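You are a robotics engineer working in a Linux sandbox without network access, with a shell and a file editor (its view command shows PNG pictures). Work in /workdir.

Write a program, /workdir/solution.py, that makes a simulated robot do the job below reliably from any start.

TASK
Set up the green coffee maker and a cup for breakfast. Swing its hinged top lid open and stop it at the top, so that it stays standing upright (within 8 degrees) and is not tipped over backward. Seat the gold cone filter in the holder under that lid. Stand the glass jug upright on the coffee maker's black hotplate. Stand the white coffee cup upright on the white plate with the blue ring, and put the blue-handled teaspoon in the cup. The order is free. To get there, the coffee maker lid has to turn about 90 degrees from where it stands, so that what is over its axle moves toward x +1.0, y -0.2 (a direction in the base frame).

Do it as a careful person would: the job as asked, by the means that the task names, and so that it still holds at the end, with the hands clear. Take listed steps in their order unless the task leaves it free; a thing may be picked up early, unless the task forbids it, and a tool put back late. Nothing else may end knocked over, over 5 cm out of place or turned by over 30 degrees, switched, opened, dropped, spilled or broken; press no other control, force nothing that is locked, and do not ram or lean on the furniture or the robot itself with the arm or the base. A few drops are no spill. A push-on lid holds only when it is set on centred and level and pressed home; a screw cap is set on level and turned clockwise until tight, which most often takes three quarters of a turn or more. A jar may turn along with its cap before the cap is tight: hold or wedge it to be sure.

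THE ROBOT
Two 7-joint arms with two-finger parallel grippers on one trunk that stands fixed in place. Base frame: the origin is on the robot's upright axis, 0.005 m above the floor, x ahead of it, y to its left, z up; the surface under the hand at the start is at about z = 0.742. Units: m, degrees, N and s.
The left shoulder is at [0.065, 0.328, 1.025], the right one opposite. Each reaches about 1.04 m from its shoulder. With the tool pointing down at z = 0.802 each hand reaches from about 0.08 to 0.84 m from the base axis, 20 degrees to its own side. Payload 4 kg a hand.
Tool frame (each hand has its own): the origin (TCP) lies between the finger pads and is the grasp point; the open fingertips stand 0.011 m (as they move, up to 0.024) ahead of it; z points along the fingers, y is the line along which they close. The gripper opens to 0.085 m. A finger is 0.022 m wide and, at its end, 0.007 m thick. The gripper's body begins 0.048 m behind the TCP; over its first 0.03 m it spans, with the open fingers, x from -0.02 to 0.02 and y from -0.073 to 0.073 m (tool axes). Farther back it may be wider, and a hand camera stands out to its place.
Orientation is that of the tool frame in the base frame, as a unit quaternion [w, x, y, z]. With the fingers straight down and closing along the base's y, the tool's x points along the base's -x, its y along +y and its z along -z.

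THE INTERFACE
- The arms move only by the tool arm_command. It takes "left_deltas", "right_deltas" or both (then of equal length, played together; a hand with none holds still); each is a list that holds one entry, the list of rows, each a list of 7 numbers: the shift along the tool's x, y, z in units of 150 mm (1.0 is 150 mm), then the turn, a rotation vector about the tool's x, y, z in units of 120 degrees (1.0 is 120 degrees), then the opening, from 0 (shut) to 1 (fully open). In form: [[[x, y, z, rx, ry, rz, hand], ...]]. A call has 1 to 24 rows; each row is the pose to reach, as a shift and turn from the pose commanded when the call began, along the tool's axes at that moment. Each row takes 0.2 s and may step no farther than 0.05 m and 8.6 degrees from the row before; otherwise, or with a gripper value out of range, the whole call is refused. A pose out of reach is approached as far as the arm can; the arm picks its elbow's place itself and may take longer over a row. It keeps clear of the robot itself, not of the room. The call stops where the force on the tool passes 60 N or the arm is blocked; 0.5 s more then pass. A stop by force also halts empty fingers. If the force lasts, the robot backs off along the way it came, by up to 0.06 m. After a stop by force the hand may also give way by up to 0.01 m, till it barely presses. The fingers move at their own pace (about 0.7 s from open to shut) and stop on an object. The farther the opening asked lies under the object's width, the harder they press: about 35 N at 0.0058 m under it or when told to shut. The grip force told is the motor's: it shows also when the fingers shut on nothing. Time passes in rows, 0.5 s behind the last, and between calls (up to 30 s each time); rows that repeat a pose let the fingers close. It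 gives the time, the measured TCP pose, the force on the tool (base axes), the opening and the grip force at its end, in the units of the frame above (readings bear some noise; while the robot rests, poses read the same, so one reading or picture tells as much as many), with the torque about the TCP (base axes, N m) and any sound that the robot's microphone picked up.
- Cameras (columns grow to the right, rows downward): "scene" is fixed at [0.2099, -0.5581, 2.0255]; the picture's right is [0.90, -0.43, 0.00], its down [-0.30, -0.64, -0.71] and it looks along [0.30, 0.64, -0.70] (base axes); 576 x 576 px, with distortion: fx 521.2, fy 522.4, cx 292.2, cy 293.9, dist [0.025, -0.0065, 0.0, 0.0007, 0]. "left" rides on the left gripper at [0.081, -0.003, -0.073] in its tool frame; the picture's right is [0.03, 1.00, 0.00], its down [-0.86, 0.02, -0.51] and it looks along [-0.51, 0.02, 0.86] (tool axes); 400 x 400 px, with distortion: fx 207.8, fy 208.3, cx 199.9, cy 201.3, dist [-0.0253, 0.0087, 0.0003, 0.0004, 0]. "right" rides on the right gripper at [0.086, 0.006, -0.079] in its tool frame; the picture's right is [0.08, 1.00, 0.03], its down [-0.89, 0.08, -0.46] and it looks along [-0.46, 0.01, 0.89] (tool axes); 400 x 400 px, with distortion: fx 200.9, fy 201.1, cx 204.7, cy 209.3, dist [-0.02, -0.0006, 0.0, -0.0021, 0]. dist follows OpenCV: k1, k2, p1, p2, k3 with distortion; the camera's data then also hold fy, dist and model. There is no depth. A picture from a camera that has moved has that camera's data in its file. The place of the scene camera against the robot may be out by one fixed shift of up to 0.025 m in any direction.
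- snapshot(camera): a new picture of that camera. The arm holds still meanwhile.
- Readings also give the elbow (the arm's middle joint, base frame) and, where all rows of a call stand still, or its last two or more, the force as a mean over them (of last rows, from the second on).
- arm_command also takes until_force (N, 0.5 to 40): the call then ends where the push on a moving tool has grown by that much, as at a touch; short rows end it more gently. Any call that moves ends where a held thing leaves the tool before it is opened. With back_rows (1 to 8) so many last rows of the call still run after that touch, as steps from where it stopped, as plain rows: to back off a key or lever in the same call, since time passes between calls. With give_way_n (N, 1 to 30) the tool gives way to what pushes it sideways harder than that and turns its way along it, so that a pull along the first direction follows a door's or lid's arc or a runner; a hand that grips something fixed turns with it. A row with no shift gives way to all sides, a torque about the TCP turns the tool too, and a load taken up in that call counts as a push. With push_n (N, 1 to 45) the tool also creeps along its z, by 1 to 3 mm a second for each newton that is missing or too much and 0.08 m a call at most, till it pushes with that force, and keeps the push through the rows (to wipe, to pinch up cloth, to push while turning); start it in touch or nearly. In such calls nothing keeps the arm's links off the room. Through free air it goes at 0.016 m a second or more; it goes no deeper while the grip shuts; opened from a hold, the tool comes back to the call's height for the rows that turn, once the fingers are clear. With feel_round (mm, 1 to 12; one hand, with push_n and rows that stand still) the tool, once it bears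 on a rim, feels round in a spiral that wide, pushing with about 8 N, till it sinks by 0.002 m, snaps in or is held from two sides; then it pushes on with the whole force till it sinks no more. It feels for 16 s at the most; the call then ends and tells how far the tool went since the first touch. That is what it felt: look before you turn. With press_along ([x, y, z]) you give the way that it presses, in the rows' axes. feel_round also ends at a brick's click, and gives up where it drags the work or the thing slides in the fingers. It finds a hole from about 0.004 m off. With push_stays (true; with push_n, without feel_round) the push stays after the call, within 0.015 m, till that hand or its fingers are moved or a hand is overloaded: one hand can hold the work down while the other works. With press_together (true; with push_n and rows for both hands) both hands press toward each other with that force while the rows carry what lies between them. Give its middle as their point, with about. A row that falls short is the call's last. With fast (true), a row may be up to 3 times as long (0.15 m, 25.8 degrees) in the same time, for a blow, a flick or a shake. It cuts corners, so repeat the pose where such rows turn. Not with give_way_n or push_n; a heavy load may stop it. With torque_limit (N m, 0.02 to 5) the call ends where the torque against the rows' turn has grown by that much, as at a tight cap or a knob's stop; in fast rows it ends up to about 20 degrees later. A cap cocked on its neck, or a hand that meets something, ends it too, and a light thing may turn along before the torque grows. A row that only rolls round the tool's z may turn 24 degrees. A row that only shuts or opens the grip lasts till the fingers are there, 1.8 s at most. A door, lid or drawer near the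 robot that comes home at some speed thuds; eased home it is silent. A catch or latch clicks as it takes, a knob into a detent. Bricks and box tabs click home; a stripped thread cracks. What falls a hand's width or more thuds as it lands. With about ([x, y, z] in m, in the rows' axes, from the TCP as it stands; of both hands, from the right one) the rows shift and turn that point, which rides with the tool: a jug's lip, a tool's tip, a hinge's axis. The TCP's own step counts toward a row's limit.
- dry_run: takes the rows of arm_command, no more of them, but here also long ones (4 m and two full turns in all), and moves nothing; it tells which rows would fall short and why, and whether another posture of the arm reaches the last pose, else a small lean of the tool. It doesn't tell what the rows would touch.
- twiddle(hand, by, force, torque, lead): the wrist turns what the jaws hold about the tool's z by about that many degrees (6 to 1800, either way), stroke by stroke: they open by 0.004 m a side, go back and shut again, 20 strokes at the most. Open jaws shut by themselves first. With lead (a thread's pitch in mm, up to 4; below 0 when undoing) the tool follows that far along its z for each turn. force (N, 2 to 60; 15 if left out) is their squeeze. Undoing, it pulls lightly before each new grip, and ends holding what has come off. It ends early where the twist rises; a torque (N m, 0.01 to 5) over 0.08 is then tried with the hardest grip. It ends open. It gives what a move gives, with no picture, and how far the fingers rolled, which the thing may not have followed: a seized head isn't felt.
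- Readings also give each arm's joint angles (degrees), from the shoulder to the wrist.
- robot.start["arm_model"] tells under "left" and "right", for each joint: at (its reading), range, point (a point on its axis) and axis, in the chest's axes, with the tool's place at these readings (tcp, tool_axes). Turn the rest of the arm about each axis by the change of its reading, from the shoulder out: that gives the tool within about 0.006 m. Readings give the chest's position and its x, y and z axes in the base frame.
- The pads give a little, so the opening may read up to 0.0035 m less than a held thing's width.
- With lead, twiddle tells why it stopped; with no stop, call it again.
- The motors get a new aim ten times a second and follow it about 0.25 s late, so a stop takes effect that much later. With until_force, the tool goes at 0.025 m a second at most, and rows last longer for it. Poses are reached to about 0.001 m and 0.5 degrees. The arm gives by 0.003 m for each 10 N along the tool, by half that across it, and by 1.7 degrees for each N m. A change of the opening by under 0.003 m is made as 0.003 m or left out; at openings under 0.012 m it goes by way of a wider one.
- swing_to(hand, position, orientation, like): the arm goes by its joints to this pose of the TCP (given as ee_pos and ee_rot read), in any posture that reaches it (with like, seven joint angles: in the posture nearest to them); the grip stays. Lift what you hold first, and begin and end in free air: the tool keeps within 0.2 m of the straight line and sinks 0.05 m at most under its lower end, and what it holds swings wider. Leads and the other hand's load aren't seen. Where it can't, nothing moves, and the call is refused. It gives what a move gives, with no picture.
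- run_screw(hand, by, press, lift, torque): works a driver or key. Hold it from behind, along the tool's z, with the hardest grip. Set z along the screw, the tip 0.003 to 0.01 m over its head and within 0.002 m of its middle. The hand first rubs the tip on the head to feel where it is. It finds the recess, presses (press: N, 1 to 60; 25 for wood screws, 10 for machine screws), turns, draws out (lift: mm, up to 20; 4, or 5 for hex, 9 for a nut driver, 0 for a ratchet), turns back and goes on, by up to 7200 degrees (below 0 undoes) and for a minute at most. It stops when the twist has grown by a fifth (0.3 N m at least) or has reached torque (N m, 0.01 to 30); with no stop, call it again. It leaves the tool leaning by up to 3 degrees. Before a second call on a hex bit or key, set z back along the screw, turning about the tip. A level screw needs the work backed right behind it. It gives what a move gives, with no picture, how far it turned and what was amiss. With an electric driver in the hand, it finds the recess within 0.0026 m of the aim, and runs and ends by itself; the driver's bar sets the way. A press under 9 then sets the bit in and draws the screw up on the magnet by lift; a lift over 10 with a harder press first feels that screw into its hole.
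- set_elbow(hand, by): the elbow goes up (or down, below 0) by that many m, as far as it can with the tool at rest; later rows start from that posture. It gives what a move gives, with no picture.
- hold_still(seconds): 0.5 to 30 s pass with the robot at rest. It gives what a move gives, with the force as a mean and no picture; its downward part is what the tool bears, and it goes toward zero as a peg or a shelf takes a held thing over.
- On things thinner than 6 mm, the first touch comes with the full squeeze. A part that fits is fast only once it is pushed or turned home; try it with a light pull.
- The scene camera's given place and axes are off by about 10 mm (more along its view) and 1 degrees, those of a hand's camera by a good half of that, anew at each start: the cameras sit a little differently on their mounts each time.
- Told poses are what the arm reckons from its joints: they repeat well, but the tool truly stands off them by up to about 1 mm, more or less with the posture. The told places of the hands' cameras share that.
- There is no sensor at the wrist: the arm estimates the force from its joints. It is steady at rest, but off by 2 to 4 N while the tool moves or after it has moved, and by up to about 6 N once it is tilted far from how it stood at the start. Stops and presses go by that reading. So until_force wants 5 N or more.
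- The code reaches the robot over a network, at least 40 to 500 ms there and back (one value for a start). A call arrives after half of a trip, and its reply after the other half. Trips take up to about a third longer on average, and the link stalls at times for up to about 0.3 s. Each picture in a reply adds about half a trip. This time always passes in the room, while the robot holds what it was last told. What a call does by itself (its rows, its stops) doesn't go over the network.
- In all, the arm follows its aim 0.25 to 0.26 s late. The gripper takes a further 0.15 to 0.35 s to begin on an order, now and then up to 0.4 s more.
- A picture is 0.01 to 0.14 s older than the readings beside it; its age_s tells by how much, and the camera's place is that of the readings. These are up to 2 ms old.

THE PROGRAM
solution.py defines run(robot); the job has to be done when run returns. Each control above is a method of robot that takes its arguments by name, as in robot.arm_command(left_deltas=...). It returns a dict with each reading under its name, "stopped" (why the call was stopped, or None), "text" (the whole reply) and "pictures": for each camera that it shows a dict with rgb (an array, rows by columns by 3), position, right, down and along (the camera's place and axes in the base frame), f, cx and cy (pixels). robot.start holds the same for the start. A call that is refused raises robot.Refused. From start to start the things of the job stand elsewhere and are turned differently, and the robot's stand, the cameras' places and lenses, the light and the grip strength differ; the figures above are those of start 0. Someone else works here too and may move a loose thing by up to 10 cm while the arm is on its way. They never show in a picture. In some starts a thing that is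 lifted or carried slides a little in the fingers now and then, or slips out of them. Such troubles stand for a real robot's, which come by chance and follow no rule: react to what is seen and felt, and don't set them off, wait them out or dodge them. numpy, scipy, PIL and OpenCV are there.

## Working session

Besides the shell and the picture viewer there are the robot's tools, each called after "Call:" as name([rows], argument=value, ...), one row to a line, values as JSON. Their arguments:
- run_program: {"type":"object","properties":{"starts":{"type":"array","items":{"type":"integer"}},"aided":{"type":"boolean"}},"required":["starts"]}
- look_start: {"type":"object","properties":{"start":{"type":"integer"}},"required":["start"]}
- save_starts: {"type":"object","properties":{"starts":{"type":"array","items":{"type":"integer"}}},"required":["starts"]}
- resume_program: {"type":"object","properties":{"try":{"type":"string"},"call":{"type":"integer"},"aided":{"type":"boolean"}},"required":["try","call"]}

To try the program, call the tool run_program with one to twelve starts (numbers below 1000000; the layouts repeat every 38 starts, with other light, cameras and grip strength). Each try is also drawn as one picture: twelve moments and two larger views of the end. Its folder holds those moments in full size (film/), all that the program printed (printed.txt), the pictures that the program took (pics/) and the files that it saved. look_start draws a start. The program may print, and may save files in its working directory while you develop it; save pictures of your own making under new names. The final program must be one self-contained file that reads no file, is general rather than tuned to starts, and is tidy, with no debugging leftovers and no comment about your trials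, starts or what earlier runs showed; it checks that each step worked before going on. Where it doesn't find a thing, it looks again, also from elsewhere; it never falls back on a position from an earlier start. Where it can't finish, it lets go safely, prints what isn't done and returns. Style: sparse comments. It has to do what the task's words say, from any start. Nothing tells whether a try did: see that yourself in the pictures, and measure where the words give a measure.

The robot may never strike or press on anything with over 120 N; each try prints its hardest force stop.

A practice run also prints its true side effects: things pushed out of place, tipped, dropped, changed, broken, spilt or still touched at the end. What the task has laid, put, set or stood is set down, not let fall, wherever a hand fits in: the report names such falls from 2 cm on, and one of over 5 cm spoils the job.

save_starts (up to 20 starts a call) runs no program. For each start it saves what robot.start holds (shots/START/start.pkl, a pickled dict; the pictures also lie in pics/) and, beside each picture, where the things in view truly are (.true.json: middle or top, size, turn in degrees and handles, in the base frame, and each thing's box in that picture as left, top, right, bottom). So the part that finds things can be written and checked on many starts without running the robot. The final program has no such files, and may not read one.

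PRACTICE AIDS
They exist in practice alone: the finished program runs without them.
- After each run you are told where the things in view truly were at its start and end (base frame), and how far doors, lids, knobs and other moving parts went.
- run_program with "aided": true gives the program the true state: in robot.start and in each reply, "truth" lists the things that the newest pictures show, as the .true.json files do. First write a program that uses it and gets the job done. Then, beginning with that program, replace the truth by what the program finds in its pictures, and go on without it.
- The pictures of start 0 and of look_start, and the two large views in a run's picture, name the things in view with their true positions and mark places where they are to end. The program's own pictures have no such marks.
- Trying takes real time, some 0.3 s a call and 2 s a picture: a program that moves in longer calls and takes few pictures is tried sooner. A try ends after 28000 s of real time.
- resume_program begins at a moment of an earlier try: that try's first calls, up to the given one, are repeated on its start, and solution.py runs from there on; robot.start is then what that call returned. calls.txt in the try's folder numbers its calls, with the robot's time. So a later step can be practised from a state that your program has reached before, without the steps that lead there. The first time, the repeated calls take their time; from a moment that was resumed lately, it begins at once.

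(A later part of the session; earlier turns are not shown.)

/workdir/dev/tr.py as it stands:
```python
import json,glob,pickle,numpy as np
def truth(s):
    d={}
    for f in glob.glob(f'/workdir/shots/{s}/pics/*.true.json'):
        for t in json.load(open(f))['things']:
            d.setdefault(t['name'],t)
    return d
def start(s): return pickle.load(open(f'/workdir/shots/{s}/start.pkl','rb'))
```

```bash
cd /workdir/dev && cat src/i_job.py
```

```text
# ---------------------------------------------------------------- the job

class Job:
    REST = {"left": (np.array([0.30, 0.36, 1.25]), tool_frame(-35, 55)), "right": (np.array([0.33, -0.36, 1.25]), tool_frame(40, 55))}
    # Places to look from: hand, point in the maker's frame, azimuth and lean. The last shows the raised lid.
    VANTAGES = [("left", (-0.21, 0.16, 0.26), -80, 30), ("left", (-0.22, 0.19, 0.27), -50, 70),
                ("right", (-0.1, -0.32, 0.27), 75, 30), ("right", (-0.04, -0.25, 0.27), 10, 35),
                ("right", (-0.12, -0.3, 0.27), 25, 68), ("right", (-0.08, -0.2, 0.42), 38, 100)]
    AFTER = {"filter": "lid", "spoon": "cup"}

    def __init__(self, robot):
        self.body, self.scene = Body(robot), Scene()
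        self.things, self.planner = self.scene.things, Planner(self.body, self.scene)
        self.plan, self.trail, self.spots = None, [], []

    def rest(self, hands=HANDS):
        for hand in hands:
            if differs(self.body.pose(hand), self.REST[hand], 0.02, 8) and not self.planner.go(hand, self.REST[hand]):
                raise Failed(f"the {hand} hand has no room to rest")

    def glance(self):
        return [self.body.view(camera) for camera in CAMERAS]

    def tour(self, vantages, stray=0.0):
        """Views from the vantages, or from near them, with the hands that are free."""
        views = []
        for hand, stops in itertools.groupby(vantages, lambda vantage: vantage[0]):
            if self.plan and self.plan.hand == hand:
                continue
            for _, point, azimuth, lean in stops:
                for spread in (stray, 0.02, 0.03, 0.04, 0.05):
                    off = self.planner.random.uniform(-spread, spread, 4)
                    if self.planner.go(hand, compose(self.things["maker"].pose, (point + off[:3], tool_frame(azimuth + 300 * off[3], lean)))):
                        views.append(self.body.view(hand))
                        break
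            self.rest([hand])
        return views

    def first_look(self):
        scene = self.scene
        views = [self.body.view(camera, self.body.robot.start) for camera in CAMERAS]
        self.rest()
        for lean in (0, -15, 15):
            for hand in HANDS * (lean != 0):
                self.planner.go(hand, compose(self.REST[hand], (np.zeros(3), turn([0, 1, 0], lean))))
            views += self.glance()
            scene.level = calibrate(views, scene.level)
            scene.update(views, ["maker"])
            if "maker" in self.things:
                break
        else:
            raise Failed("the coffee maker is not found")
        views += self.tour(self.VANTAGES[:-1])
        scene.level = calibrate(views, scene.level)
        self.things.clear()
        scene.update(views, ["maker"])
        self.require("maker")
        scene.update(views, ["bottle", "roll", *scene.LOOSE, "maker"])
        scene.update_lid(views)
        self.spots = [self.things[name].pose[0] for name in ("plate", "jug", "filter") if name in self.things]

    def look(self, needed):
        """Brings the scene up to date, looking from elsewhere too if a needed thing is not made out."""
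        scene, views = self.scene, self.glance()
        names = [name for name in ("maker", *scene.LOOSE) if not (self.trail and name == self.plan.name)]
        scene.update(views, names)
        for stray in (0.0, 0.05):
            if scene.unsure & set(needed):
                more = self.tour(self.VANTAGES, stray) + self.glance()
                scene.update(more, names)
                if "lid" in needed:
                    scene.update_lid(more)
        return views

    def require(self, *names):
        for name in self.scene.unsure.intersection(names):
            raise Failed(f"the {name} is not made out")

    def open_lid(self):
        body, scene = self.body, self.scene
        if scene.lid_angle > 90:
            raise Failed("it is tipped over backward")
        plan = self.planner.lift_lid()
        if plan is None:
            raise Failed("no arm can follow it")
        body.grip(plan.hand, 0)
        self.approach(plan, plan.arc)
        scene.unsure.add("lid")
        if body.move(plan.hand, plan.arc[:1], 0.01, until_force=8) or body.move(plan.hand, plan.arc[1:], 0.012, until_force=20):
            raise Failed("the fingers meet too much resistance")
        scene.set_lid(plan.angle)
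        self.withdraw()
        scene.update_lid(self.tour(self.VANTAGES[-1:]) + [body.view("scene")])

    def approach(self, plan, poses):
        self.planner.travel(plan.hand, plan.posture)
        if not self.planner.can_follow(plan, poses):
            raise Failed("the arm has come in a posture that cannot go on")
        self.plan = plan

    def take(self, plan):
        """Reaches for the thing in stages, seeing each time that it is still there, and grips it."""
        body, scene, name, hand = self.body, self.scene, plan.name, plan.hand
        planned = {other: thing.pose for other, thing in self.things.items()}
        body.grip(hand, plan.opening)
        entry = compose(plan.swivel, plan.grip)
        self.approach(plan, [compose(planned[name], entry), *tool_poses(plan.route, plan.grip)])
        scene.update(self.glance(), ["maker", *scene.LOOSE])
        for gap in (0.025, 0.0, None):
            for other, pose in planned.items():
                if apart(self.things[other].pose[0], pose[0]) > 0.012:
                    raise Failed(f"the {other} has been moved")
            if name in scene.unsure or differs(self.things[name].pose, planned[name], 0.012, 8):
                raise Failed("it is no longer as it was")
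            if gap is not None:
                self.reach(hand, backed(compose(self.things[name].pose, entry), gap), to_touch=name == "spoon" and gap == 0)
                scene.update([body.view(hand)], [name])
        width = body.grip(hand, 0)
        self.things[name].pose = compose(self.things[name].pose, plan.swivel)
        if abs(width - plan.width) > 0.003 + 0.06 * plan.width:
            body.grip(hand, plan.opening)
            raise Failed(f"the fingers close to {width:.3f} m instead of {plan.width:.3f} m")
        self.trail = [body.pose(hand)]
        plan.grip = compose(inverse(self.things[name].pose), body.pose(hand))

    def reach(self, hand, pose, to_touch):
        """With to_touch, the fingers feel for the surface under a flat thing and then rise enough to close."""
        self.body.move(hand, [backed(pose, 0.004), shifted(pose, -0.006 * UP)] if to_touch else [pose], 0.005, until_force=7)
        if differs(self.body.pose(hand), pose, 0.008 if to_touch else 0.004, 4):
            raise Failed("the fingers meet something on the way")
        if to_touch:
            self.body.move(hand, [shifted(self.body.pose(hand), 0.0025 * UP)])

    def lead(self, poses, step, **guard):
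        """Takes the held thing through the poses; returns why it stopped short, or None."""
        body, plan = self.body, self.plan
        for pose in poses:
            stopped = body.move(plan.hand, [compose(pose, plan.grip)], step, **guard)
            self.trail.append(body.pose(plan.hand))
            self.things[plan.name].pose = compose(self.trail[-1], inverse(plan.grip))
            if body.width(plan.hand) < plan.width / 2 or "left the tool" in (stopped or ""):
                self.trail = []
                self.scene.drop(plan.name)
                body.grip(plan.hand, plan.opening)
                raise Failed("it has slipped out of the fingers")
            if stopped:
                return stopped
        return None

    def line_up(self, routes):
        """Looks how the thing sits in the fingers and where its goal is, till it is ready to land."""
        scene, plan = self.scene, self.plan
        for _ in range(4):
            views = self.look(plan.route.onto[:1])
            self.require(*plan.route.onto[:1])
            held = fit(plan.name, self.things[plan.name], scene.grounds(views, plan.name), sliding(plan.grip), (8, 6, 4, 3))
            if held.support > scene.LIKELY and differs(held.pose, self.things[plan.name].pose, 0.005, 3):
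                self.things[plan.name], plan.grip = held, compose(inverse(held.pose), self.body.pose(plan.hand))
            plan.route = self.planner.onward(plan, routes())
            ready = not differs(self.things[plan.name].pose, plan.route.landing[0], 0.02, 12)
            if self.lead(plan.route.landing[:1], 0.015):
                break
            if ready:
                return
        raise Failed("it cannot be lined up")

    def land(self):
        """Lowers the thing till it is felt to bear; tells whether it is then where it should be."""
        *near, end = self.plan.route.landing
        if self.lead(near[1:], 0.005, until_force=8):
            return False
        self.lead([end, shifted(end, -0.006 * UP)], 0.003, until_force=6)
        return not differs(self.things[self.plan.name].pose, end, 0.012, 8)

    def transfer(self, plan, routes):
        self.take(plan)
        if self.lead([*plan.route.way, plan.route.landing[0]], 0.02):
            raise Failed("something is in its way")
        for _ in range(3):
            self.line_up(routes)
            gate = len(self.trail)
            if self.land():
                self.things[plan.name].pose = plan.route.landing[-1]
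                self.trail = self.trail[-1:]
                return
            self.retrace(gate)
        raise Failed("it does not go into its place")

    def retrace(self, kept):
        while len(self.trail) > kept:
            self.trail.pop()
            self.body.move(self.plan.hand, self.trail[-1:], 0.01, until_force=7 if len(self.trail) == 1 else 20)

    def withdraw(self):
        """Puts back what has not been landed, lets go and backs off."""
        if self.trail:
            self.retrace(1)
            self.body.grip(self.plan.hand, self.plan.opening)
        if self.plan:
            self.body.move(self.plan.hand, [backed(self.body.pose(self.plan.hand), HOVER)], 0.015)
        self.plan, self.trail = None, []

    def plan_from(self, name, pose, grips):
        """How the thing could be taken to its place if it stood in this pose."""
        thing = self.things[name]
        self.things[name] = Thing(pose=pose, size=thing.size)
        plan = self.planner.carry(name, grips, WAYS[name][1](self.things))
        self.things[name] = thing
        return plan

    def put(self, name):
        """Takes the thing to its place or, if no hand can from where it is, makes it handier."""
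        thing, (grips, routes) = self.things[name], WAYS[name]
        plan = self.plan_from(name, thing.pose, grips(thing)) if name == "spoon" or tilt_of(thing.pose) < 20 else None
        for angle in (20, -20, 40, -40) if name == "spoon" and not plan else ():
            plan = self.plan_from(name, compose(thing.pose, swivel(thing, angle)), spoon_grips(thing, [-0.24], 0.026 + abs(angle) / 2000))
            if plan:
                plan.swivel = swivel(thing, angle)
                break
        if plan:
            self.transfer(plan, lambda: routes(self.things))
        else:
            self.make_handy(name)

    def make_handy(self, name):
        """Stands the thing up, turns it or shifts it toward a place where something has safely stood."""
        thing = self.things[name]
        here, own = at(thing.pose[0] + 0.04 * thing.pose[1][:, 2], self.scene.level), bearing(righted(thing.pose)[:, 0])
        places = [here] + [here + (spot - here) * far / max(apart(spot, here), far) for far in (0.05, 0.12) for spot in self.spots]
        goals = [(place, turn(UP, yaw)) for yaws in (HANDY[name], (own, own + 60, own - 60)) for place in places for yaw in yaws]
        choice = None
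        for goal in goals:
            plan = differs(goal, thing.pose, 0.03, 15) and self.planner.carry(name, turning_grips(name, thing), turning_routes(thing, goal))
            if plan and self.plan_from(name, goal, WAYS[name][0](thing)):
                choice = plan
                break
            choice = choice or plan
        if not choice:
            raise Failed("no hand can take it from where it is")
        self.transfer(choice, lambda: [choice.route])

    def attempt(self, name):
        try:
            self.require(name, GOALS[name][0])
            self.open_lid() if name == "lid" else self.put(name)
        except (Failed, self.body.robot.Refused) as trouble:
            print(f"{name}: {trouble}")
            self.planner.failures[name] += 1
        self.withdraw()
        self.rest()
        self.look(["maker", "lid", *self.scene.LOOSE])

    def work(self):
        self.first_look()
        for _, name, _ in itertools.product(range(3), GOALS, range(3)):
            if not self.scene.done(name) and (name not in self.AFTER or self.scene.done(self.AFTER[name])):
                self.attempt(name)


HANDY = {"jug": (115, 145), "filter": (120, 60), "cup": (0, 120), "spoon": (20, 90)}


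def run(robot):
    job = Job(robot)
    for stage in (job.work, job.withdraw, job.rest):
        try:
            stage()
        except (Failed, robot.Refused) as trouble:
            print(f"Cannot go on: {trouble}")
    missing = [words for name, (_, words) in GOALS.items() if not job.scene.done(name)]
    print("Not done: " + "; ".join(missing) if missing else "All done.")
```

```bash
cd /workdir/dev && cat src/e1_looks.py src/e2_find.py
```

```text
# ---------------------------------------------------------------- looks of the things
# A look is a list of convex pieces: (corners, paint, paint from behind, layer). Pieces of layer 0
# hide what is behind them; those of other layers lie flat and are painted first, in their order.

AIR, GREEN, GOLD, WHITE, BLUE, DARK, SHADE, WELL, STEEL, PINK, HOLE = range(11)
BALL = np.array([unit(v) for v in itertools.product((-1, -0.4, 0.4, 1), repeat=3) if max(map(abs, v)) == 1])


def circle(radius, z, count=32):
    return heading(np.arange(count) * 360 / count) * radius + UP * z


def piece(corners, paint, layer=0):
    return np.vstack(corners), paint, paint, layer


def lathe(profile, outside, inside):
    rings = [circle(r, z, 24) for r, z in profile]
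    return [(np.array([low[k - 1], low[k], high[k], high[k - 1]]), outside, inside, 0)
            for low, high in zip(rings, rings[1:]) for k in range(24)]


def tube(points, radius, paint):
    return [piece([a + BALL * radius, b + BALL * radius], paint) for a, b in zip(points, points[1:])]


def block(low, high, rounding):
    spans = [np.linspace(a + rounding, b - rounding, int((b - a) / 0.04) + 2) for a, b in zip(low, high)]
    corners = itertools.product(*[(span[0], span[-1]) for span in spans])
    return [list(itertools.product(*spans))] + [corner + BALL * rounding for corner in corners]


def side_view(points):
    return np.insert(np.array(points, float), 1, 0, axis=1)


def look(*pieces):
    corners, outside, inside, layers = zip(*pieces)
    counts = [len(c) for c in corners]
    return Thing(corners=np.vstack(corners), ends=np.cumsum(counts), owner=np.repeat(np.arange(len(pieces)), counts),
                 middles=np.array([c.mean(0) for c in corners]), outside=outside, inside=inside, layers=np.array(layers))


JUG_HANDLE = side_view([(0.061, 0.125), (0.075, 0.129), (0.089, 0.123), (0.097, 0.106), (0.098, 0.085), (0.097, 0.065), (0.097, 0.046)])
CUP_HANDLE = side_view([(0.037, 0.046), (0.044, 0.047), (0.051, 0.046), (0.058, 0.036), (0.053, 0.022), (0.033, 0.017)])
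FILTER_HANDLE = side_view([(-0.057, 0.09), (-0.043, 0.098), (-0.03, 0.1055), (-0.018, 0.1055),
                           (0.018, 0.1055), (0.03, 0.1055), (0.043, 0.098), (0.057, 0.09)])
LOOKS = {
    "maker": look(piece(block((-0.076, -0.08, 0.002), (0.18, 0.08, 0.029), 0.011), GREEN, 1), piece([circle(0.055, 0.032)], DARK, 2),
                  piece(block((0.07, -0.075, 0.02), (0.162, 0.075, HOLDER_TOP), 0.008), GREEN),
                  *lathe([(0.062, 0.19), (0.073, 0.253), (0.082, HOLDER_TOP)], GREEN, GREEN)),
    "lid": look(piece([circle(0.083, z) - HINGE - [0.003, 0, 0] for z in (0.307, 0.318)] + block((-0.18, -0.079, -0.004), (-0.004, 0.079, 0.009), 0.006), GREEN),
                piece(block((-0.28, -0.025, -0.004), (-0.26, 0.025, 0.004), 0.002), GREEN)),
    "jug": look(*lathe([(0.05, 0.11), (0.052, 0.1365), (0.049, 0.1365)], GREEN, GREEN), *tube(JUG_HANDLE, 0.012, GREEN)),
    "filter": look(*lathe([(0, 0), (0.025, 0), (0.05, 0.07), (0.057, 0.091)], GOLD, GOLD),
                   *lathe([(0.062, 0.086), (0.0625, 0.0895), (0.057, 0.091)], DARK, DARK), *tube(FILTER_HANDLE, 0.0037, DARK)),
    "cup": look(*lathe([(0, 0.005), (0.0156, 0.005)], WHITE, WELL), *lathe([(0.0156, 0.005), (0.018, 0)], WHITE, SHADE),
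                *lathe([(0.018, 0), (0.0275, 0.016), (0.031, 0.03), (0.033, 0.0435)], WHITE, SHADE),
                *lathe([(0.033, 0.0435), (0.033, 0.0465)], BLUE, SHADE),
                *lathe([(0.033, 0.0465), (0.035, 0.056), (0.0305, 0.057)], WHITE, SHADE), *tube(CUP_HANDLE, 0.0042, WHITE)),
    "plate": look(piece([circle(0.092, 0.0205), circle(0.092, 0.0185), circle(0.05, 0)], WHITE, 1),
                  piece([circle(0.086, 0.019)], BLUE, 2), piece([circle(0.0795, 0.0178)], WHITE, 3)),
    "spoon": look(piece(block((-0.069, -0.0065, 0.0005), (-0.001, 0.0065, 0.006), 0.002), BLUE),
                  piece([circle(1, 0.008) * [0.0215, 0.0147, 1] + [0.047, 0, 0], circle(0.007, 0) + [0.048, 0, 0]], STEEL)),
    "roll": look(piece([circle(0.052, 0), circle(0.052, 0.215)], WHITE)),
    "bottle": look(piece([circle(0.033, 0), circle(0.033, 0.11), circle(0.01, 0.192)], BLUE)),
}


def sketch(view, name, thing, origin, zoom, shape):
    """The number (from 1) of the piece seen at each pixel, and the pieces' paints and distances."""
    model, (p, R) = LOOKS[name], thing.pose
    pixels = (view.project(p + thing.size * model.corners @ R.T) - origin) * zoom
    distances = view.depth(p + thing.size * model.middles @ R.T)
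    outlines = np.split(np.round(pixels * 8).astype(np.int32), model.ends[:-1])
    numbers, paints = np.zeros(shape, np.uint8), np.zeros(len(outlines) + 1, np.uint8)
    for k in np.lexsort((-distances, model.layers, model.layers == 0)):
        if distances[k] > 0.03:
            cv2.fillConvexPoly(numbers, cv2.convexHull(outlines[k]), int(k + 1), shift=3)
            paints[k + 1] = model.outside[k] if cv2.contourArea(outlines[k][:4], True) < 0 else model.inside[k]
    return numbers, paints, np.append(9.0, np.where(model.layers, 9.0, distances))


# ---------------------------------------------------------------- finding the things
# Each freedom of a fit is a column of likely shifts, turns and growth in the thing's frame.

SPREADS = np.diag([0.004] * 3 + [0.08] * 3 + [0.02])
LEVEL, SIZED, UPRIGHT, FREE, HINGED = (SPREADS[:, k] for k in ([0, 1, 5], [0, 1, 6], [0, 1, 2, 5], range(6), [4]))


def sliding(grip):
    """The freedoms of a thing between the fingers: mainly it swivels about the line between them."""
    p, R = grip
    return np.column_stack([0.08 * np.array([*np.cross(p, R[:, 1]), *R[:, 1], 0]), 0.05 * FREE])


def ramp(x, low, high):
    return np.clip((x - low) / (high - low), 0, 1)


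def paint_maps(view):
    """For each paint, how much of each pixel it covers; the map of AIR holds the shading."""
    if view.maps is None:
        r, g, b = cv2.split((np.log(blur(view.rgb, 0.7) + 8) - view.camera.tint).astype(np.float32))
        light, warm, lime = (r + g + b) / 3, r - b, g - (r + b) / 2

        def cover(colour, least):
            amount = np.maximum(colour, 0) * np.exp(light)
            return amount / np.maximum(cv2.dilate(amount, np.ones((5, 5))), least * np.exp(light))

        green = ramp(lime - 0.22 * warm, 0.02, 0.07) * ramp(warm, 0.95, 0.7)
        gold = ramp(warm, 0.3, 0.7) * ramp(lime, 0.03, 0.1) * (1 - green)
        pale = ramp(warm, 0.02, 0.13) * ramp(warm, 0.8, 0.55) * (1 - green)
        view.maps = {AIR: 2 * light + 3 * lime, GREEN: cover(green * (lime - 0.15 * warm), 0.1), GOLD: cover(gold * (warm - 0.2), 0.6),
                     WHITE: pale * ramp(light, 0, 0.8), BLUE: ramp(warm, -0.05, -0.3), STEEL: pale * ramp(light, -0.4, 0.2),
                     DARK: pale * ramp(light, 0.3, -0.2), HOLE: ramp(warm, 0.1, 0.3) * ramp(light, 0.4, -0.1) * (1 - green),
                     PINK: ramp(lime, -0.1, -0.25) * ramp(warm, 0.1, 0.3), SHADE: -light, WELL: -3 * light}
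    return view.maps


def backdrop(view, things):
    """Paint and distance of the known things at each pixel."""
    painted, distance = np.zeros_like(view.clear), np.full(view.clear.shape, 9.0, np.float32)
    for name, thing in things.items():
        numbers, paints, distances = sketch(view, name, thing, 0, 1, painted.shape)
        nearer = (numbers > 0) & (distances[numbers] <= distance)
        painted[nearer], distance[nearer] = paints[numbers[nearer]], distances[numbers[nearer]]
    return Thing(view=view, painted=painted, distance=cv2.erode(distance * view.clear, np.ones((5, 5)), borderValue=0))


def outline(ground, name, thing):
    """Visible edge points of a thing: pixels, outward normals, depths and the paints on both sides."""
    view, model = ground.view, LOOKS[name]
    corners = thing.pose[0] + thing.size * model.corners @ thing.pose[1].T
    pixels, last = view.project(corners), np.array(view.clear.shape[::-1]) - 1
    low, high = np.clip(pixels.min(0), 0, last) - 4, np.clip(pixels.max(0), 0, last) + 4
    zoom = float(np.clip(300 / (high - low).max(), 1.5, 5))
    numbers, paints, _ = sketch(view, name, thing, low, zoom, ((high - low) * zoom).astype(int)[::-1])
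    spots, tangents = [np.zeros((0, 2), int)], [np.zeros((0, 2))]
    for paint in set(paints) - {AIR}:
        for line in cv2.findContours((paints[numbers] == paint).astype(np.uint8), cv2.RETR_LIST, cv2.CHAIN_APPROX_NONE)[0]:
            if len(line) > 8 * zoom:
                spots.append(line[::int(2.5 * zoom), 0])
                tangents.append((np.roll(line, -5, 0) - np.roll(line, 5, 0))[::int(2.5 * zoom), 0])
    spots, normals = np.vstack(spots), np.vstack(tangents)[:, ::-1] * [-1, 1]
    normals /= np.linalg.norm(normals, axis=1, keepdims=True) + 1e-9
    own = pick(numbers, spots)
    inner, outer = paints[own], paints[pick(numbers, spots + 2.5 * normals)]
    spots = spots / zoom + low
    nearest = cKDTree(np.column_stack([pixels, 1e4 * model.owner])).query(np.column_stack([spots, 1e4 * (own - 1.0)]))[1]
    depths = view.depth(corners)[nearest]
    keep = (outer < inner) & (depths > 0.04) & (pick(ground.distance, spots) > depths)
    outer = np.where(outer == AIR, pick(ground.painted, spots + 2 * normals), outer)
    keep &= (inner != WHITE) | (outer != WHITE)
    return [part[keep] for part in (spots, normals, depths, inner, outer)]


def pick(image, pixels):
    x, y = np.round(pixels).astype(int).T
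    return image[np.clip(y, 0, image.shape[0] - 1), np.clip(x, 0, image.shape[1] - 1)]


def edge_matches(ground, name, thing, reach):
    """Rows of: how far off the picture's edge lies, how distinct it is, and how each freedom moves the outline."""
    view, (p, R) = ground.view, thing.pose
    spots, normals, depths, inner, outer = outline(ground, name, thing)
    if len(spots) < 6:
        return np.zeros((0, 9))
    play = 0.8 + 0.001 * view.focal[0] / np.median(depths)
    steps = np.arange(-int(2 * reach * play) - 8, int(2 * reach * play) + 9) / 2
    lines = (spots[:, None] + normals[:, None] * steps[:, None]).astype(np.float32)
    drops = np.zeros((len(spots), len(steps) - 4))
    for paint, image in paint_maps(view).items():
        profile = cv2.remap(image, lines, None, cv2.INTER_LINEAR, borderMode=cv2.BORDER_REPLICATE)
        drop = profile[:, :-4] - profile[:, 4:]
        if paint == AIR:
            drops += np.tanh(np.abs(drop)) * 0.7 * (inner == outer)[:, None]
        else:
            drops += drop * (1.0 * (inner == paint) - (outer == paint))[:, None]
    drops = drops[:, 6:-6] - np.clip(np.minimum(drops[:, :-12], drops[:, 12:]), 0, None)
    rows, steps = np.arange(len(spots)), steps[8:-8]
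    crests = drops[:, 1:-1] * (drops[:, 1:-1] >= np.maximum(drops[:, :-2], drops[:, 2:]))
    best = (crests / (1 + (steps[1:-1] / (reach * play)) ** 2)).argmax(1) + 1
    offsets = steps[best] + np.clip(peak_offset(*(drops[rows, best + k] for k in (-1, 0, 1))), -1, 1) / 2
    arms = view.place + view.rays(spots) * depths[:, None] - p
    motions = [*R.T, *(np.cross(axis, arms) for axis in R.T), arms]
    slopes = [((view.project(p + arms + 1e-4 * motion) - view.project(p + arms)) * normals).sum(1) / 1e-4 for motion in motions]
    return np.column_stack([offsets / play, ramp(crests[rows, best - 1], 0.08, 0.3), np.transpose(slopes) / play])


def fit(name, thing, grounds, freedoms, reaches=(4, 3, 2)):
    """The thing moved onto the pictures' edges; its support is the share of its outline that they bear out."""
    thing, gone = Thing(pose=thing.pose, size=thing.size), np.zeros(freedoms.shape[1])
    for reach in (*reaches, 2):
        rows = np.vstack([edge_matches(ground, name, thing, reach) for ground in grounds])
        offsets, distinct, slopes, step = rows[:, 0], rows[:, 1], rows[:, 2:] @ freedoms, 0 * gone
        for scale in (reach, reach / 2, reach / 3, reach / 4):
            weighted = slopes.T * distinct / (1 + ((offsets - slopes @ step) / scale) ** 2)
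            step = np.linalg.solve(weighted @ slopes + np.eye(len(step)), weighted @ offsets - gone)
        gone, change = gone + step, freedoms @ step
        thing.pose = compose(thing.pose, (change[:3], cv2.Rodrigues(change[3:6])[0]))
        thing.size *= 1 + change[6]
    thing.seen = len(rows)
    thing.support = (distinct * ramp(np.abs(offsets - slopes @ step), 1.2, 0.6)).sum() / (len(rows) + 10)
    return thing


def marks(points, paint, weight):
    return [(np.array(point, float), paint, weight / len(points)) for point in points]


# Points of each thing with the paint that they show (or, weighted below zero, do not show).
MARKS = {
    "maker": marks([(u, v, z) for u, z in ((-0.065, 0.02), (0.17, 0.02), (0.17, 0.3)) for v in (-0.07, 0.07)], GREEN, 0.4)
    + marks([*circle(0.068, 0.03, 8), *circle(0.055, 0.195, 8), *circle(0.074, 0.3, 8)], GREEN, 0.6) + marks(circle(0.047, 0.03, 8), GREEN, -0.4),
    "plate": marks([*circle(0.07, 0.018, 16), *circle(0.04, 0.01, 6)], WHITE, 1) + marks(circle(0.105, 0.02, 16), WHITE, -0.7),
    "jug": marks([*circle(0.05, 0.116, 16), *circle(0.05, 0.13, 16)], GREEN, 1) + marks(circle(0.025, 0.123, 6), GREEN, -0.3),
    "filter": marks([*circle(0.045, 0.075, 12), *circle(0.02, 0.008, 6)], GOLD, 1),
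    "cup": marks([*circle(0.028, 0.052, 10), *circle(0.02, 0.015, 6)], STEEL, 0.5) + marks(circle(0.031, 0.054, 10), WHITE, 0.5)
    + marks([*circle(0.046, 0.05, 12), *circle(0.04, 0.005, 12)], STEEL, -0.6),
    "spoon": marks(side_view([(x, 0.005) for x in np.linspace(-0.063, -0.005, 8)]), BLUE, 0.75)
    + marks(side_view([(0.038, 0.005), (0.048, 0.005), (0.058, 0.005)]), STEEL, 0.25)
    + marks([(x, y, 0.005) for x in (-0.055, -0.035, -0.015) for y in (-0.016, 0.016)], BLUE, -0.6),
    "roll": marks(circle(0.037, 0.215, 10), WHITE, 0.5) + marks(circle(0.008, 0.215, 4), HOLE, 0.5),
    "bottle": marks([(0, 0, 0.185)], PINK, 1),
}
# Of round things: points on what sticks out, the paint that tells it, and the corners (radius, height) they rest on.
ROUND = {
    "jug": (JUG_HANDLE[1:], GREEN, 1, [(0.052, 0), (0.062, 0.03), (0.05, 0.136)]),
    "filter": (FILTER_HANDLE[1:-1], GOLD, -1, [(0.026, 0), (0.061, 0.088), (0.02, 0.108)]),
    "cup": (CUP_HANDLE[1:-1], WHITE, 1, [(0.019, 0), (0.0315, 0.028), (0.034, 0.057)]),
}
STEP = 0.005


def likely_places(name, size, grounds, grid, allowed, stances):
    """The best-scoring place for each stance (height, axes), best first."""
    weights = []
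    for ground in grounds:
        hidden = cv2.dilate((ground.painted != AIR).astype(np.float32), np.ones((3, 3)))
        weights.append({paint: 1 - hidden * np.where(cv2.dilate(1.0 * np.isin(ground.painted, ALIKE.get(paint, paint)), np.ones((3, 3))), 1, 1 - image)
                        for paint, image in paint_maps(ground.view).items() if any(paint == mark[1] for mark in MARKS[name])})

    @functools.cache
    def evidence(paint, storey):
        total = np.zeros((*grid.shape[:2], 2))
        for ground, weight in zip(grounds, weights):
            image = np.dstack([paint_maps(ground.view)[paint] * weight[paint], weight[paint]]).astype(np.float32)
            seen, clear = ground.view.sample(grid + UP * storey * STEP, image)
            total += seen * clear[..., None]
        return np.pad(total[..., 0] / (total[..., 1] + 0.5), 60)

    found = []
    for height, R in stances:
        score = np.zeros(grid.shape[:2])
        for point, paint, weight in MARKS[name]:
            column, row, storey = np.round((size * R @ point + UP * height) / STEP).astype(int) + [60, 60, 0]
            score += weight * evidence(paint, storey)[row:row + grid.shape[0], column:column + grid.shape[1]]
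        _, best, _, (column, row) = cv2.minMaxLoc(score * allowed)
        found.append(Thing(pose=(grid[row, column] + UP * height, R), size=size, score=best))
    return sorted(found, key=lambda thing: -thing.score)


ALIKE = {STEEL: (WHITE, SHADE, STEEL), WHITE: (WHITE, SHADE, STEEL)}


def spun(name, thing, grounds):
    """A round thing turned about its axis to where the pictures show its handle."""
    points, paint, sign, _ = ROUND[name]
    turns = np.array([thing.pose[1] @ turn(UP, angle) for angle in range(0, 360, 2)])
    places = thing.pose[0] + thing.size * np.einsum("aij,kj->aki", turns, points)
    ridge, side = np.zeros(len(turns)), 7 if name == "filter" else 9
    for ground in grounds:
        view = ground.view
        seen = view.sample(places, ground.distance)[0] > view.depth(places)
        shown = sign * view.sample(places, paint_maps(view)[paint])[0]
        beside = np.maximum(np.roll(shown, side, 0), np.roll(shown, -side, 0))
        ridge += ((np.maximum(shown - beside, 0) + 0.3 * (shown - shown.mean(0))) * seen).sum(1)
    return Thing(pose=(thing.pose[0], turns[ridge.argmax()]), size=thing.size)


def stances_of(name, size, tilts):
    if name in ("maker", "spoon"):
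        return [(0.0, turn(UP, yaw)) for yaw in (range(-40, 41, 4) if name == "maker" else range(0, 360, 6))]
    stances = [(0.0, np.eye(3))]
    for tilt in tilts:
        height = size * max(r * np.sin(np.radians(tilt)) - z * np.cos(np.radians(tilt)) for r, z in ROUND[name][3])
        stances += [(height, turn(UP, azimuth) @ turn([0, 1, 0], tilt)) for azimuth in range(0, 360, 15)]
    return stances


def search(name, size, grounds, grid, allowed, tilts=()):
    """The best-supported of the likely places, standing upright or tipped by one of the tilts."""
    candidates = []
    for place in likely_places(name, size, grounds, grid, allowed, stances_of(name, size, tilts)):
        if len(candidates) < 5 and all(differs(place.pose, other.pose, 0.02, 25) for other in candidates):
            candidates.append(place)
    if name in ("roll", "bottle"):
        return Thing(**vars(candidates[0]), support=candidates[0].score, seen=99)
    found = []
    for place in candidates:
        if place.score > 0.7 * candidates[0].score or not found:
            freedoms = SIZED if name == "plate" else FREE if tilts else LEVEL
            thing = fit(name, spun(name, place, grounds) if name in ROUND else place, grounds, freedoms, (6, 4, 3))
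            found.append(fit(name, spun(name, thing, grounds), grounds, freedoms) if name in ROUND else thing)
            found[-1].score = place.score
    return max(found, key=lambda thing: thing.support + thing.score)
```

```bash
cd /workdir/dev && cat tail.py sim.py par.sh lib.py mont.py; ls ../runs ../runs/013
```

```text
# ---- development logging
import pickle, builtins, time, traceback
_LOG = open('log.txt', 'w'); _SHOTS = []; _TRUTH = {}; _J = []
_NM = {'jug': 'coffee jug', 'filter': 'coffee filter', 'cup': 'coffee cup', 'spoon': 'teaspoon', 'plate': 'side plate'}
def _log(*a): builtins.print('%6.1f' % (_J[0].body.reading['time'] if _J else 0), *a, file=_LOG, flush=True)
def print(*a): _log('!!', *a); builtins.print('%.0f' % _J[0].body.reading['time'], *a)
def _wrap(cls, name, after):
    old = getattr(cls, name)
    def new(s, *a, **k):
        T = time.process_time(); r = old(s, *a, **k); after(s, r, time.process_time() - T, *a, **k); return r
    setattr(cls, name, new)
_view = Body.view
def _newview(s, camera, reply=None):
    reply = reply or s.robot.snapshot(camera=camera); v = _view(s, camera, reply)
    for t in reply.get('truth') or []:
        o = _TRUTH.get(t['name']); j = _J[0]
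        if o and t['name'] in _NM.values() and (np.linalg.norm(np.subtract(o['centre'], t['centre'])) > .003 or abs(o['tilt'] - t['tilt']) > 1): _log('   TRUE', t['name'], t['centre'], t['yaw'], t['tilt'], t['foot_top_z'][0])
        _TRUTH[t['name']] = t
    v.number = len(_SHOTS)
    _SHOTS.append(dict(vars(v), rgb=v.rgb.astype(np.uint8), cam=camera, truth=dict(_TRUTH), tag='%.0f' % s.reading['time'], hands={h: (s.pose(h), s.width(h)) for h in HANDS}))
    return v
Body.view = _newview
def _err(n, t):
    if n == 'maker' and 'coffee maker hotplate' in _TRUTH: return '%.0f' % (1000 * np.linalg.norm(t.pose[0] + UP * .03 - _TRUTH['coffee maker hotplate']['top']))
    if _NM.get(n) not in _TRUTH: return ''
    c = {'jug': (.0245, 0, .07), 'filter': (0, 0, .054), 'cup': (.0145, 0, .0285), 'spoon': (0, 0, .004), 'plate': (0, 0, .011)}[n]
    return '%.0f' % (1000 * np.linalg.norm(t.pose[0] + t.size * t.pose[1] @ c - _TRUTH[_NM[n]]['centre']))
def _upd(s, r, T, views, names):
    _SHOTS[views[-1].number]['things'] = {k: Thing(**vars(t)) for k, t in s.things.items()}; _SHOTS[views[-1].number]['level'] = s.level
    _log('see', '%d-%d' % (views[0].number, views[-1].number), ' '.join('%s%s %.2f e%s%s' % (n[:3], '?' * (n in s.unsure), s.last[n].support, _err(n, s.things[n]), ' t%.0f' % tilt_of(s.things[n].pose) if tilt_of(s.things[n].pose) > .1 else '') if n in s.things else n + ' NONE %.2f' % s.last[n].support for n in names), '%.1fs' % T)
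_wrap(Scene, 'update', _upd)
_wrap(Scene, 'update_lid', lambda s, r, T, v: _log('lid', round(s.lid_angle, 1), 'sup %.2f' % s.last['lid'].support, 'true', _TRUTH.get('coffee maker lid', {}).get('now'), '%.1fs' % T))
_wrap(Planner, 'carry', lambda s, r, T, n, *a: _log('plan', n, r and (r.hand, round(r.route.cost, 1), np.degrees(r.posture).round().tolist()), '%.1fs' % T))
def _snd(b): return [v for k, v in b.reading.items() if ('sound' in k or 'heard' in k) and v] or ''
_wrap(Body, 'move', lambda b, r, T, h, poses, *a, **k: _log(' move', h[0], np.round(b.pose(h)[0], 4).tolist(), 'off %.1f' % (1000 * np.linalg.norm(b.pose(h)[0] - poses[-1][0])), 'F', b.reading[h + '_ft_force'], 'w', b.width(h), k.get('until_force', ''), (r or '')[:90].split('):')[-1][:40], _snd(b)))
_wrap(Body, 'grip', lambda b, r, T, h, o: _log(' grip', h[0], o, r, _snd(b)))
_wrap(Body, 'swing', lambda b, r, T, h, g: (not r or np.abs(b.joints(h) - g).max() > .3) and _log(' swing', h[0], r, np.degrees(b.joints(h) - g).round(), b.reading['stopped']))
_wrap(Job, '__init__', lambda s, *a: _J.append(s))
_fit = fit
def fit(name, thing, grounds, freedoms, reaches=(4, 3, 2)):
    r = _fit(name, thing, grounds, freedoms, reaches)
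    if reaches[0] == 8: _log('held', name, 'sup %.2f' % r.support, 'mm %.1f deg %.1f' % (1000 * np.linalg.norm(r.pose[0] - thing.pose[0]), np.degrees(angle_between(r.pose[1], thing.pose[1]))), 'e', _err(name, thing), '>', _err(name, r))
    return r
_run = run
def run(robot):
    try: _run(robot)
    finally: pickle.dump(_SHOTS, open('shots.pkl', 'wb'))
# offline planner check on the true layouts, with a thing displaced
from lib import *
from tr import *
import time,sys
class R0:
    Refused=KeyError
    def __init__(s,i): s.start=start(i)
def setup(i,rng):
    j=Job(R0(i)); t=truth(i); th=true_things(Thing(truth=t)); j.things.update(th); m=th['maker']; j.scene.level=m.pose[0][2]; j.scene.unsure=set()
    x=t.get('kitchen roll'); j.things['roll']=standing(at(x['centre'],j.scene.level) if x else in_maker(m,.225,-.17,0),size=1)
    x=t.get('washing-up liquid cap'); j.things['bottle']=standing(at(x['centre'],j.scene.level) if x else in_maker(m,.22,-.27,0),size=1)
    for h in HANDS: j.body.reading[h+'_joint angles']=np.degrees(j.body.arms[h].postures(j.REST[h],Arm.SEEDS[1])[0])
    j.spots=[th[n].pose[0] for n in('plate','jug','filter') if n in th]
    return j
def displace(j,name,rng,tilt=0):
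    t=j.things[name]; m=j.things['maker']
    load=balls_of(name,t) if name!='plate' else np.array([(*(heading(a)[:2]*.082*t.size),.012,.01) for a in range(0,360,15)]+[(*(heading(a)[:2]*.045),.012,.03) for a in range(0,360,60)])
    S=[s for k,x in j.things.items() if k!=name for s in solids_of(k,x).values()]
    for _ in range(200):
        pose=(t.pose[0]+heading(rng.uniform(0,360))*rng.uniform(.03,.1),turn(UP,rng.uniform(-40,40))@t.pose[1])
        if tilt:
            h,R=stances_of(name,t.size,(tilt,))[rng.integers(1,25)]; pose=(pose[0]+UP*h,R@turn(UP,rng.uniform(0,360) if name=='filter' else 0 if tilt<40 else rng.choice([-62,62])))
        u,v,_=(pose[0]-m.pose[0])@m.pose[1]
        if clearance(placed(load,pose),S)>.01 and u>-.26 and -.28<v<.16: t.pose=pose; return
def play(j,names=GOALS):
    out=[]
    def transfer(plan,routes):
        take=compose(j.things[plan.name].pose,plan.grip); z=take[1][:,2]
        out.append('%s%s%d/%d'%(plan.name[0].upper(),plan.hand[0],bearing(z),np.degrees(np.arccos(-z[2])))); j.things[plan.name].pose=plan.route.landing[-1]
    j.transfer=transfer
    for rnd in range(2):
      for n in names:
        if n=='lid':
            if rnd: continue
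            p=j.planner.lift_lid(); out.append('L'+(p.hand[0] if p else ' NOLID')); j.scene.set_lid(90); continue
        for _ in range(3):
            if j.scene.done(n) or (n=='spoon' and not j.scene.done('cup')): break
            try: j.put(n)
            except Failed as e: out.append('NO-'+n); break
    return all(j.scene.done(n) for n in names),out
if __name__=='__main__':
  for i in eval(sys.argv[1]):
    for name in sys.argv[2].split(','):
      rng=np.random.default_rng(i+100*int(sys.argv[3])); j=setup(i,rng); T=time.time()
      if any(n not in j.things for n in j.scene.LOOSE): print(i,'incomplete'); break
      name,_,tilt=name.partition(':')
      if name!='none': displace(j,name,rng,int(tilt or 0))
      l=compose(inverse(j.things['maker'].pose),j.things[name].pose) if name!='none' else None
      ok,out=play(j); print(i,name,'ok' if ok else 'FAIL',' '.join(out),'%.0fs'%(time.time()-T),l and (np.round(l[0][:2],2).tolist(),round(yaw_of(l) if not tilt else bearing(l[1][:,2]))),flush=True)
#!/bin/bash
export OMP_NUM_THREADS=1 OPENBLAS_NUM_THREADS=1
cd /workdir/dev; (python sim.py "range(0,38,2)" $1 $2 > s1.txt 2>&1 & python sim.py "range(1,38,2)" $1 $2 > s2.txt 2>&1; wait); cat s1.txt s2.txt > s.txt
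import glob,pickle
for f in sorted(glob.glob('/workdir/dev/src/*.py')): exec(compile(open(f).read(),f,'exec'))
def from_quat(q): return Rot.from_quat([q[1],q[2],q[3],q[0]]).as_matrix()
def load_old(run):
    S=pickle.load(open(run+'/shots.pkl','rb')); M={k:np.zeros(6) for k in ('left','right','scene')}
    V=[]
    for s in S:
        c=s['cam']; l=s['last']
        V.append(View(s,c,M[c]) if c=='scene' else View(s,c,M[c],(np.array(l[c+'_ee_pos']),from_quat(l[c+'_ee_rot'])),l[c+'_grip_width']))
    return V
import os,builtins,io,contextlib
def load(run):
    run='/workdir/runs/'+run
    S=pickle.load(open(run+'/shots.pkl','rb')); M={k:Thing(name=k,mount=np.zeros(6),tint=None) for k in ('left','right','scene')}
    V=[]
    for s in S:
        v=View.__new__(View); vars(v).update(s); v.rgb=v.rgb.astype(np.float32); v.camera=M[v.cam]; v.maps=None; V.append(v)
        for h,(pose,w) in v.hands.items():
            if h!=v.cam: v.hide_balls(placed(hand_balls(w),pose))
    f=run+'/cal2.pkl'
    if not os.path.exists(f):
        n=[v.tag in('start','survey') for v in V].index(False)
        z=calibrate(V[:n],.9)
        pickle.dump((M,z),open(f,'wb'))
    m,z=pickle.load(open(f,'rb'))
    for k in M: vars(M[k]).update(vars(m[k]))
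    return V,z
RUNS=[os.path.basename(os.path.dirname(f)) for f in sorted(glob.glob('/workdir/runs/0[01][71]_start*/shots.pkl'))]
def true_things(v):
    t=v.truth; o={}; sc=t['side plate']['size'][0]/.183 if 'side plate' in t else 1
    h=t.get('coffee maker hotplate'); l=t.get('coffee maker lid')
    if h and l:
        o['maker']=standing(np.array(h['top'])-UP*.03,bearing(np.array(l['pivot'])-h['top']),lid=l['now'],size=1)
        o['lid']=Thing(pose=lid_pose(o['maker'],l['now']),size=1)
    for n,k in (('jug','coffee jug'),('filter','coffee filter'),('cup','coffee cup'),('plate','side plate'),('spoon','teaspoon')):
        x=t.get(k)
        if not x or x['tilt']>3: continue
        p=at(x['centre'],x['centre'][2]-x['size'][2]/2); s=x['size']
        if n in('jug','cup'): p=p-heading(x['yaw'])*(s[0]-s[1])/2*(.9 if n=='cup' else 1)
        o[n]=standing(p,x['yaw'],size=sc if n in('cup','plate','spoon') else 1)
    return o
from mont import montage
def show(g,name,t,size=450,reach=3):
    v=g.view; sp,no,de,i,o=outline(g,name,t); m=edge_matches(g,name,t,reach)
    al=v.project(t.pose[0]+t.size*LOOKS[name].corners@t.pose[1].T); lo,hi=np.clip(al.min(0),0,len(v.rgb)),np.clip(al.max(0),0,len(v.rgb)); c=(lo+hi)/2; w=(hi-lo).max()*1.15+12; k=size/w
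    im=np.clip(cv2.warpAffine(v.rgb,np.array([[k,0,size/2-k*c[0]],[0,k,size/2-k*c[1]]]),(size,size),flags=cv2.INTER_CUBIC)*1.2,0,255).astype(np.uint8)
    if len(m):
        play=.8+.001*v.focal[0]/np.median(de)
        for s,n,r in zip(sp,no,m):
            a=((s-c)*k+size/2).astype(int).tolist(); b=((s+n*r[0]*play-c)*k+size/2).astype(int).tolist()
            col=(0,0,255) if r[1]<.4 else (0,255,255) if abs(r[0])<.9 else (255,0,0)
            cv2.circle(im,a,2,col,-1)
            if r[1]>=.4: cv2.line(im,a,b,col,1)
    return im
def standing(place, yaw=0.0, **more):
    return Thing(pose=(np.asarray(place, float), turn(UP, yaw)), **more)
def load2(run):
    """views of a run of the full program, with the final camera corrections"""
    V=[]
    for s in pickle.load(open('/workdir/runs/'+run+'/shots.pkl','rb')):
        v=View.__new__(View); vars(v).update(s); v.rgb=v.rgb.astype(np.float32); v.maps=None; V.append(v)
    return V
import sys,pickle,cv2,numpy as np
def montage(ims,out,cols=3,size=600,labels=None):
    o=[]
    for k,im in enumerate(ims):
        im=cv2.resize(np.ascontiguousarray(im[:,:,::-1]),(size,size),interpolation=cv2.INTER_CUBIC)
        cv2.putText(im,str(labels[k] if labels else k),(5,20),0,.6,(0,0,255),2); o.append(im)
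    while len(o)%cols: o.append(o[0]*0)
    cv2.imwrite(out,np.vstack([np.hstack(o[r:r+cols]) for r in range(0,len(o),cols)]))
if __name__=='__main__':
    S=pickle.load(open(sys.argv[1]+'/shots.pkl','rb'))
    idx=eval(sys.argv[2]) if len(sys.argv)>2 and sys.argv[2]!='all' else range(len(S))
    montage([S[i]['rgb'] for i in idx],'/workdir/dev/a.png',int(sys.argv[3]) if len(sys.argv)>3 else 3,int(sys.argv[4]) if len(sys.argv)>4 else 600,[f"{i} {S[i]['cam']} {S[i]['tag']}" for i in idx])
../runs:
003_start0
004_start0
005_start3
006_start0
007_start1
007_start21
007_start30
007_start4
007_start6
007_start9
008_start21
009_start30
010_start30
011_start11
011_start14
011_start18
011_start2
011_start25
011_start28
011_start32
011_start5
011_start7
011_start8
012_start10
012_start5
013_start10
013_start12
013_start13
013_start16
013_start20
013_start27
013_start3
013_start35ls: cannot access '../runs/013': No such file or directory
```

```bash
cd /workdir/dev && cat ../runs/013_start3/printed.txt; ls ../runs/013_start3; grep -n "see\|!!" ../runs/013_start3/log.txt | head -50; python mont.py ../runs/013_start3 "[8,9,10,5]" 2 600
```

```text
271 spoon: no hand can take it from where it is
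271 spoon: no hand can take it from where it is
271 spoon: no hand can take it from where it is
271 spoon: no hand can take it from where it is
271 spoon: no hand can take it from where it is
271 spoon: no hand can take it from where it is
271 spoon: no hand can take it from where it is
271 spoon: no hand can take it from where it is
271 spoon: no hand can take it from where it is
271 Not done: the spoon is to be in the cup
calls.txt
film
film.png
log.txt
pics
printed.txt
shots.pkl
solution.py
1:  11.7 see 0-5 mak 0.60 e1 0.4s
2:  47.4 see 0-10 mak 0.64 e1 0.7s
3:  47.4 see 0-10 bot 0.91 e rol 0.86 e pla 0.87 e1 jug 0.88 e1 fil 0.63 e1 cup 0.77 e1 spo 0.84 e2 mak 0.73 e1 2.1s
9:  68.9 see 11-13 mak 0.72 e1 pla 0.88 e1 jug 0.88 e1 fil 0.73 e1 cup 0.74 e1 spo 0.75 e2 0.3s
11:  72.3 see 14-14 jug 0.89 e2 0.0s
13:  74.2 see 15-15 jug 0.90 e2 0.0s
20:  82.7 see 16-18 mak 0.71 e1 pla 0.87 e1 fil 0.72 e1 cup 0.76 e1 spo 0.74 e2 0.3s
28:  99.6 see 19-21 mak 0.72 e1 pla 0.90 e1 jug 0.87 e1 fil 0.69 e1 cup 0.71 e1 spo 0.74 e2 0.3s
31: 105.1 see 22-24 mak 0.71 e1 pla 0.88 e1 jug 0.88 e1 fil 0.73 e1 cup 0.66 e1 spo 0.71 e2 0.4s
33: 108.4 see 25-25 jug 0.90 e1 0.0s
35: 110.6 see 26-26 jug 0.87 e1 0.0s
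42: 118.0 see 27-29 mak 0.73 e1 pla 0.91 e1 fil 0.73 e1 cup 0.69 e1 spo 0.71 e2 0.3s
51: 138.1 see 30-32 mak 0.63 e1 pla 0.89 e1 jug 0.70 e2 fil 0.68 e1 cup 0.70 e1 spo 0.73 e2 0.4s
57: 189.8 see 35-37 mak 0.64 e1 pla 0.90 e1 jug 0.69 e2 fil 0.70 e1 cup 0.68 e1 spo 0.73 e2 0.4s
60: 198.6 see 38-40 mak 0.59 e1 pla 0.77 e1 jug 0.75 e1 fil 0.75 e1 cup 0.74 e1 spo 0.76 e2 0.4s
62: 202.0 see 41-41 fil 0.79 e1 0.0s
64: 204.2 see 42-42 fil 0.80 e1 0.0s
70: 214.3 see 43-45 mak 0.55 e1 pla 0.85 e1 jug 0.76 e1 cup 0.76 e1 spo 0.72 e1 0.3s
79: 232.9 see 46-48 mak 0.65 e1 pla 0.89 e1 jug 0.68 e2 fil 0.78 e1 cup 0.71 e1 spo 0.73 e2 0.4s
82: 244.2 see 49-51 mak 0.64 e1 pla 0.85 e1 jug 0.76 e4 fil 0.84 e1 cup 0.85 e2 spo 0.82 e1 0.4s
84: 247.8 see 52-52 cup 0.89 e2 0.0s
86: 249.8 see 53-53 cup 0.79 e2 0.0s
92: 257.3 see 54-56 mak 0.57 e1 pla 0.84 e1 jug 0.73 e1 fil 0.85 e1 spo 0.76 e1 0.3s
100: 271.2 see 57-59 mak 0.66 e1 pla 0.89 e1 jug 0.70 e2 fil 0.76 e1 cup 0.49 e2 spo 0.73 e1 1.1s
140: 271.2 !! spoon: no hand can take it from where it is
141: 271.2 see 60-62 mak 0.66 e1 pla 0.85 e1 jug 0.68 e2 fil 0.77 e1 cup 0.48 e2 spo 0.70 e2 1.1s
181: 271.2 !! spoon: no hand can take it from where it is
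182: 271.2 see 63-65 mak 0.66 e1 pla 0.88 e1 jug 0.69 e2 fil 0.78 e1 cup 0.50 e3 spo 0.73 e2 1.1s
222: 271.2 !! spoon: no hand can take it from where it is
223: 271.2 see 66-68 mak 0.66 e1 pla 0.86 e1 jug 0.68 e2 fil 0.77 e1 cup 0.46 e4 spo 0.72 e1 1.0s
263: 271.2 !! spoon: no hand can take it from where it is
264: 271.2 see 69-71 mak 0.65 e1 pla 0.87 e1 jug 0.69 e2 fil 0.76 e1 cup 0.48 e4 spo 0.73 e2 1.0s
304: 271.2 !! spoon: no hand can take it from where it is
305: 271.2 see 72-74 mak 0.66 e1 pla 0.88 e1 jug 0.70 e2 fil 0.77 e1 cup 0.54 e5 spo 0.72 e2 1.0s
345: 271.2 !! spoon: no hand can take it from where it is
346: 271.2 see 75-77 mak 0.66 e1 pla 0.87 e1 jug 0.70 e2 fil 0.77 e1 cup 0.48 e6 spo 0.71 e2 0.9s
386: 271.2 !! spoon: no hand can take it from where it is
387: 271.2 see 78-80 mak 0.66 e1 pla 0.88 e1 jug 0.70 e2 fil 0.76 e1 cup 0.55 e7 spo 0.73 e2 0.3s
427: 271.2 !! spoon: no hand can take it from where it is
428: 271.2 see 81-83 mak 0.66 e1 pla 0.87 e1 jug 0.69 e2 fil 0.76 e1 cup 0.48 e8 spo 0.71 e2 0.9s
468: 271.2 !! spoon: no hand can take it from where it is
469: 271.2 see 84-86 mak 0.65 e1 pla 0.88 e1 jug 0.70 e2 fil 0.78 e1 cup 0.49 e9 spo 0.72 e2 0.9s
470: 271.2 !! Not done: the spoon is to be in the cup
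```

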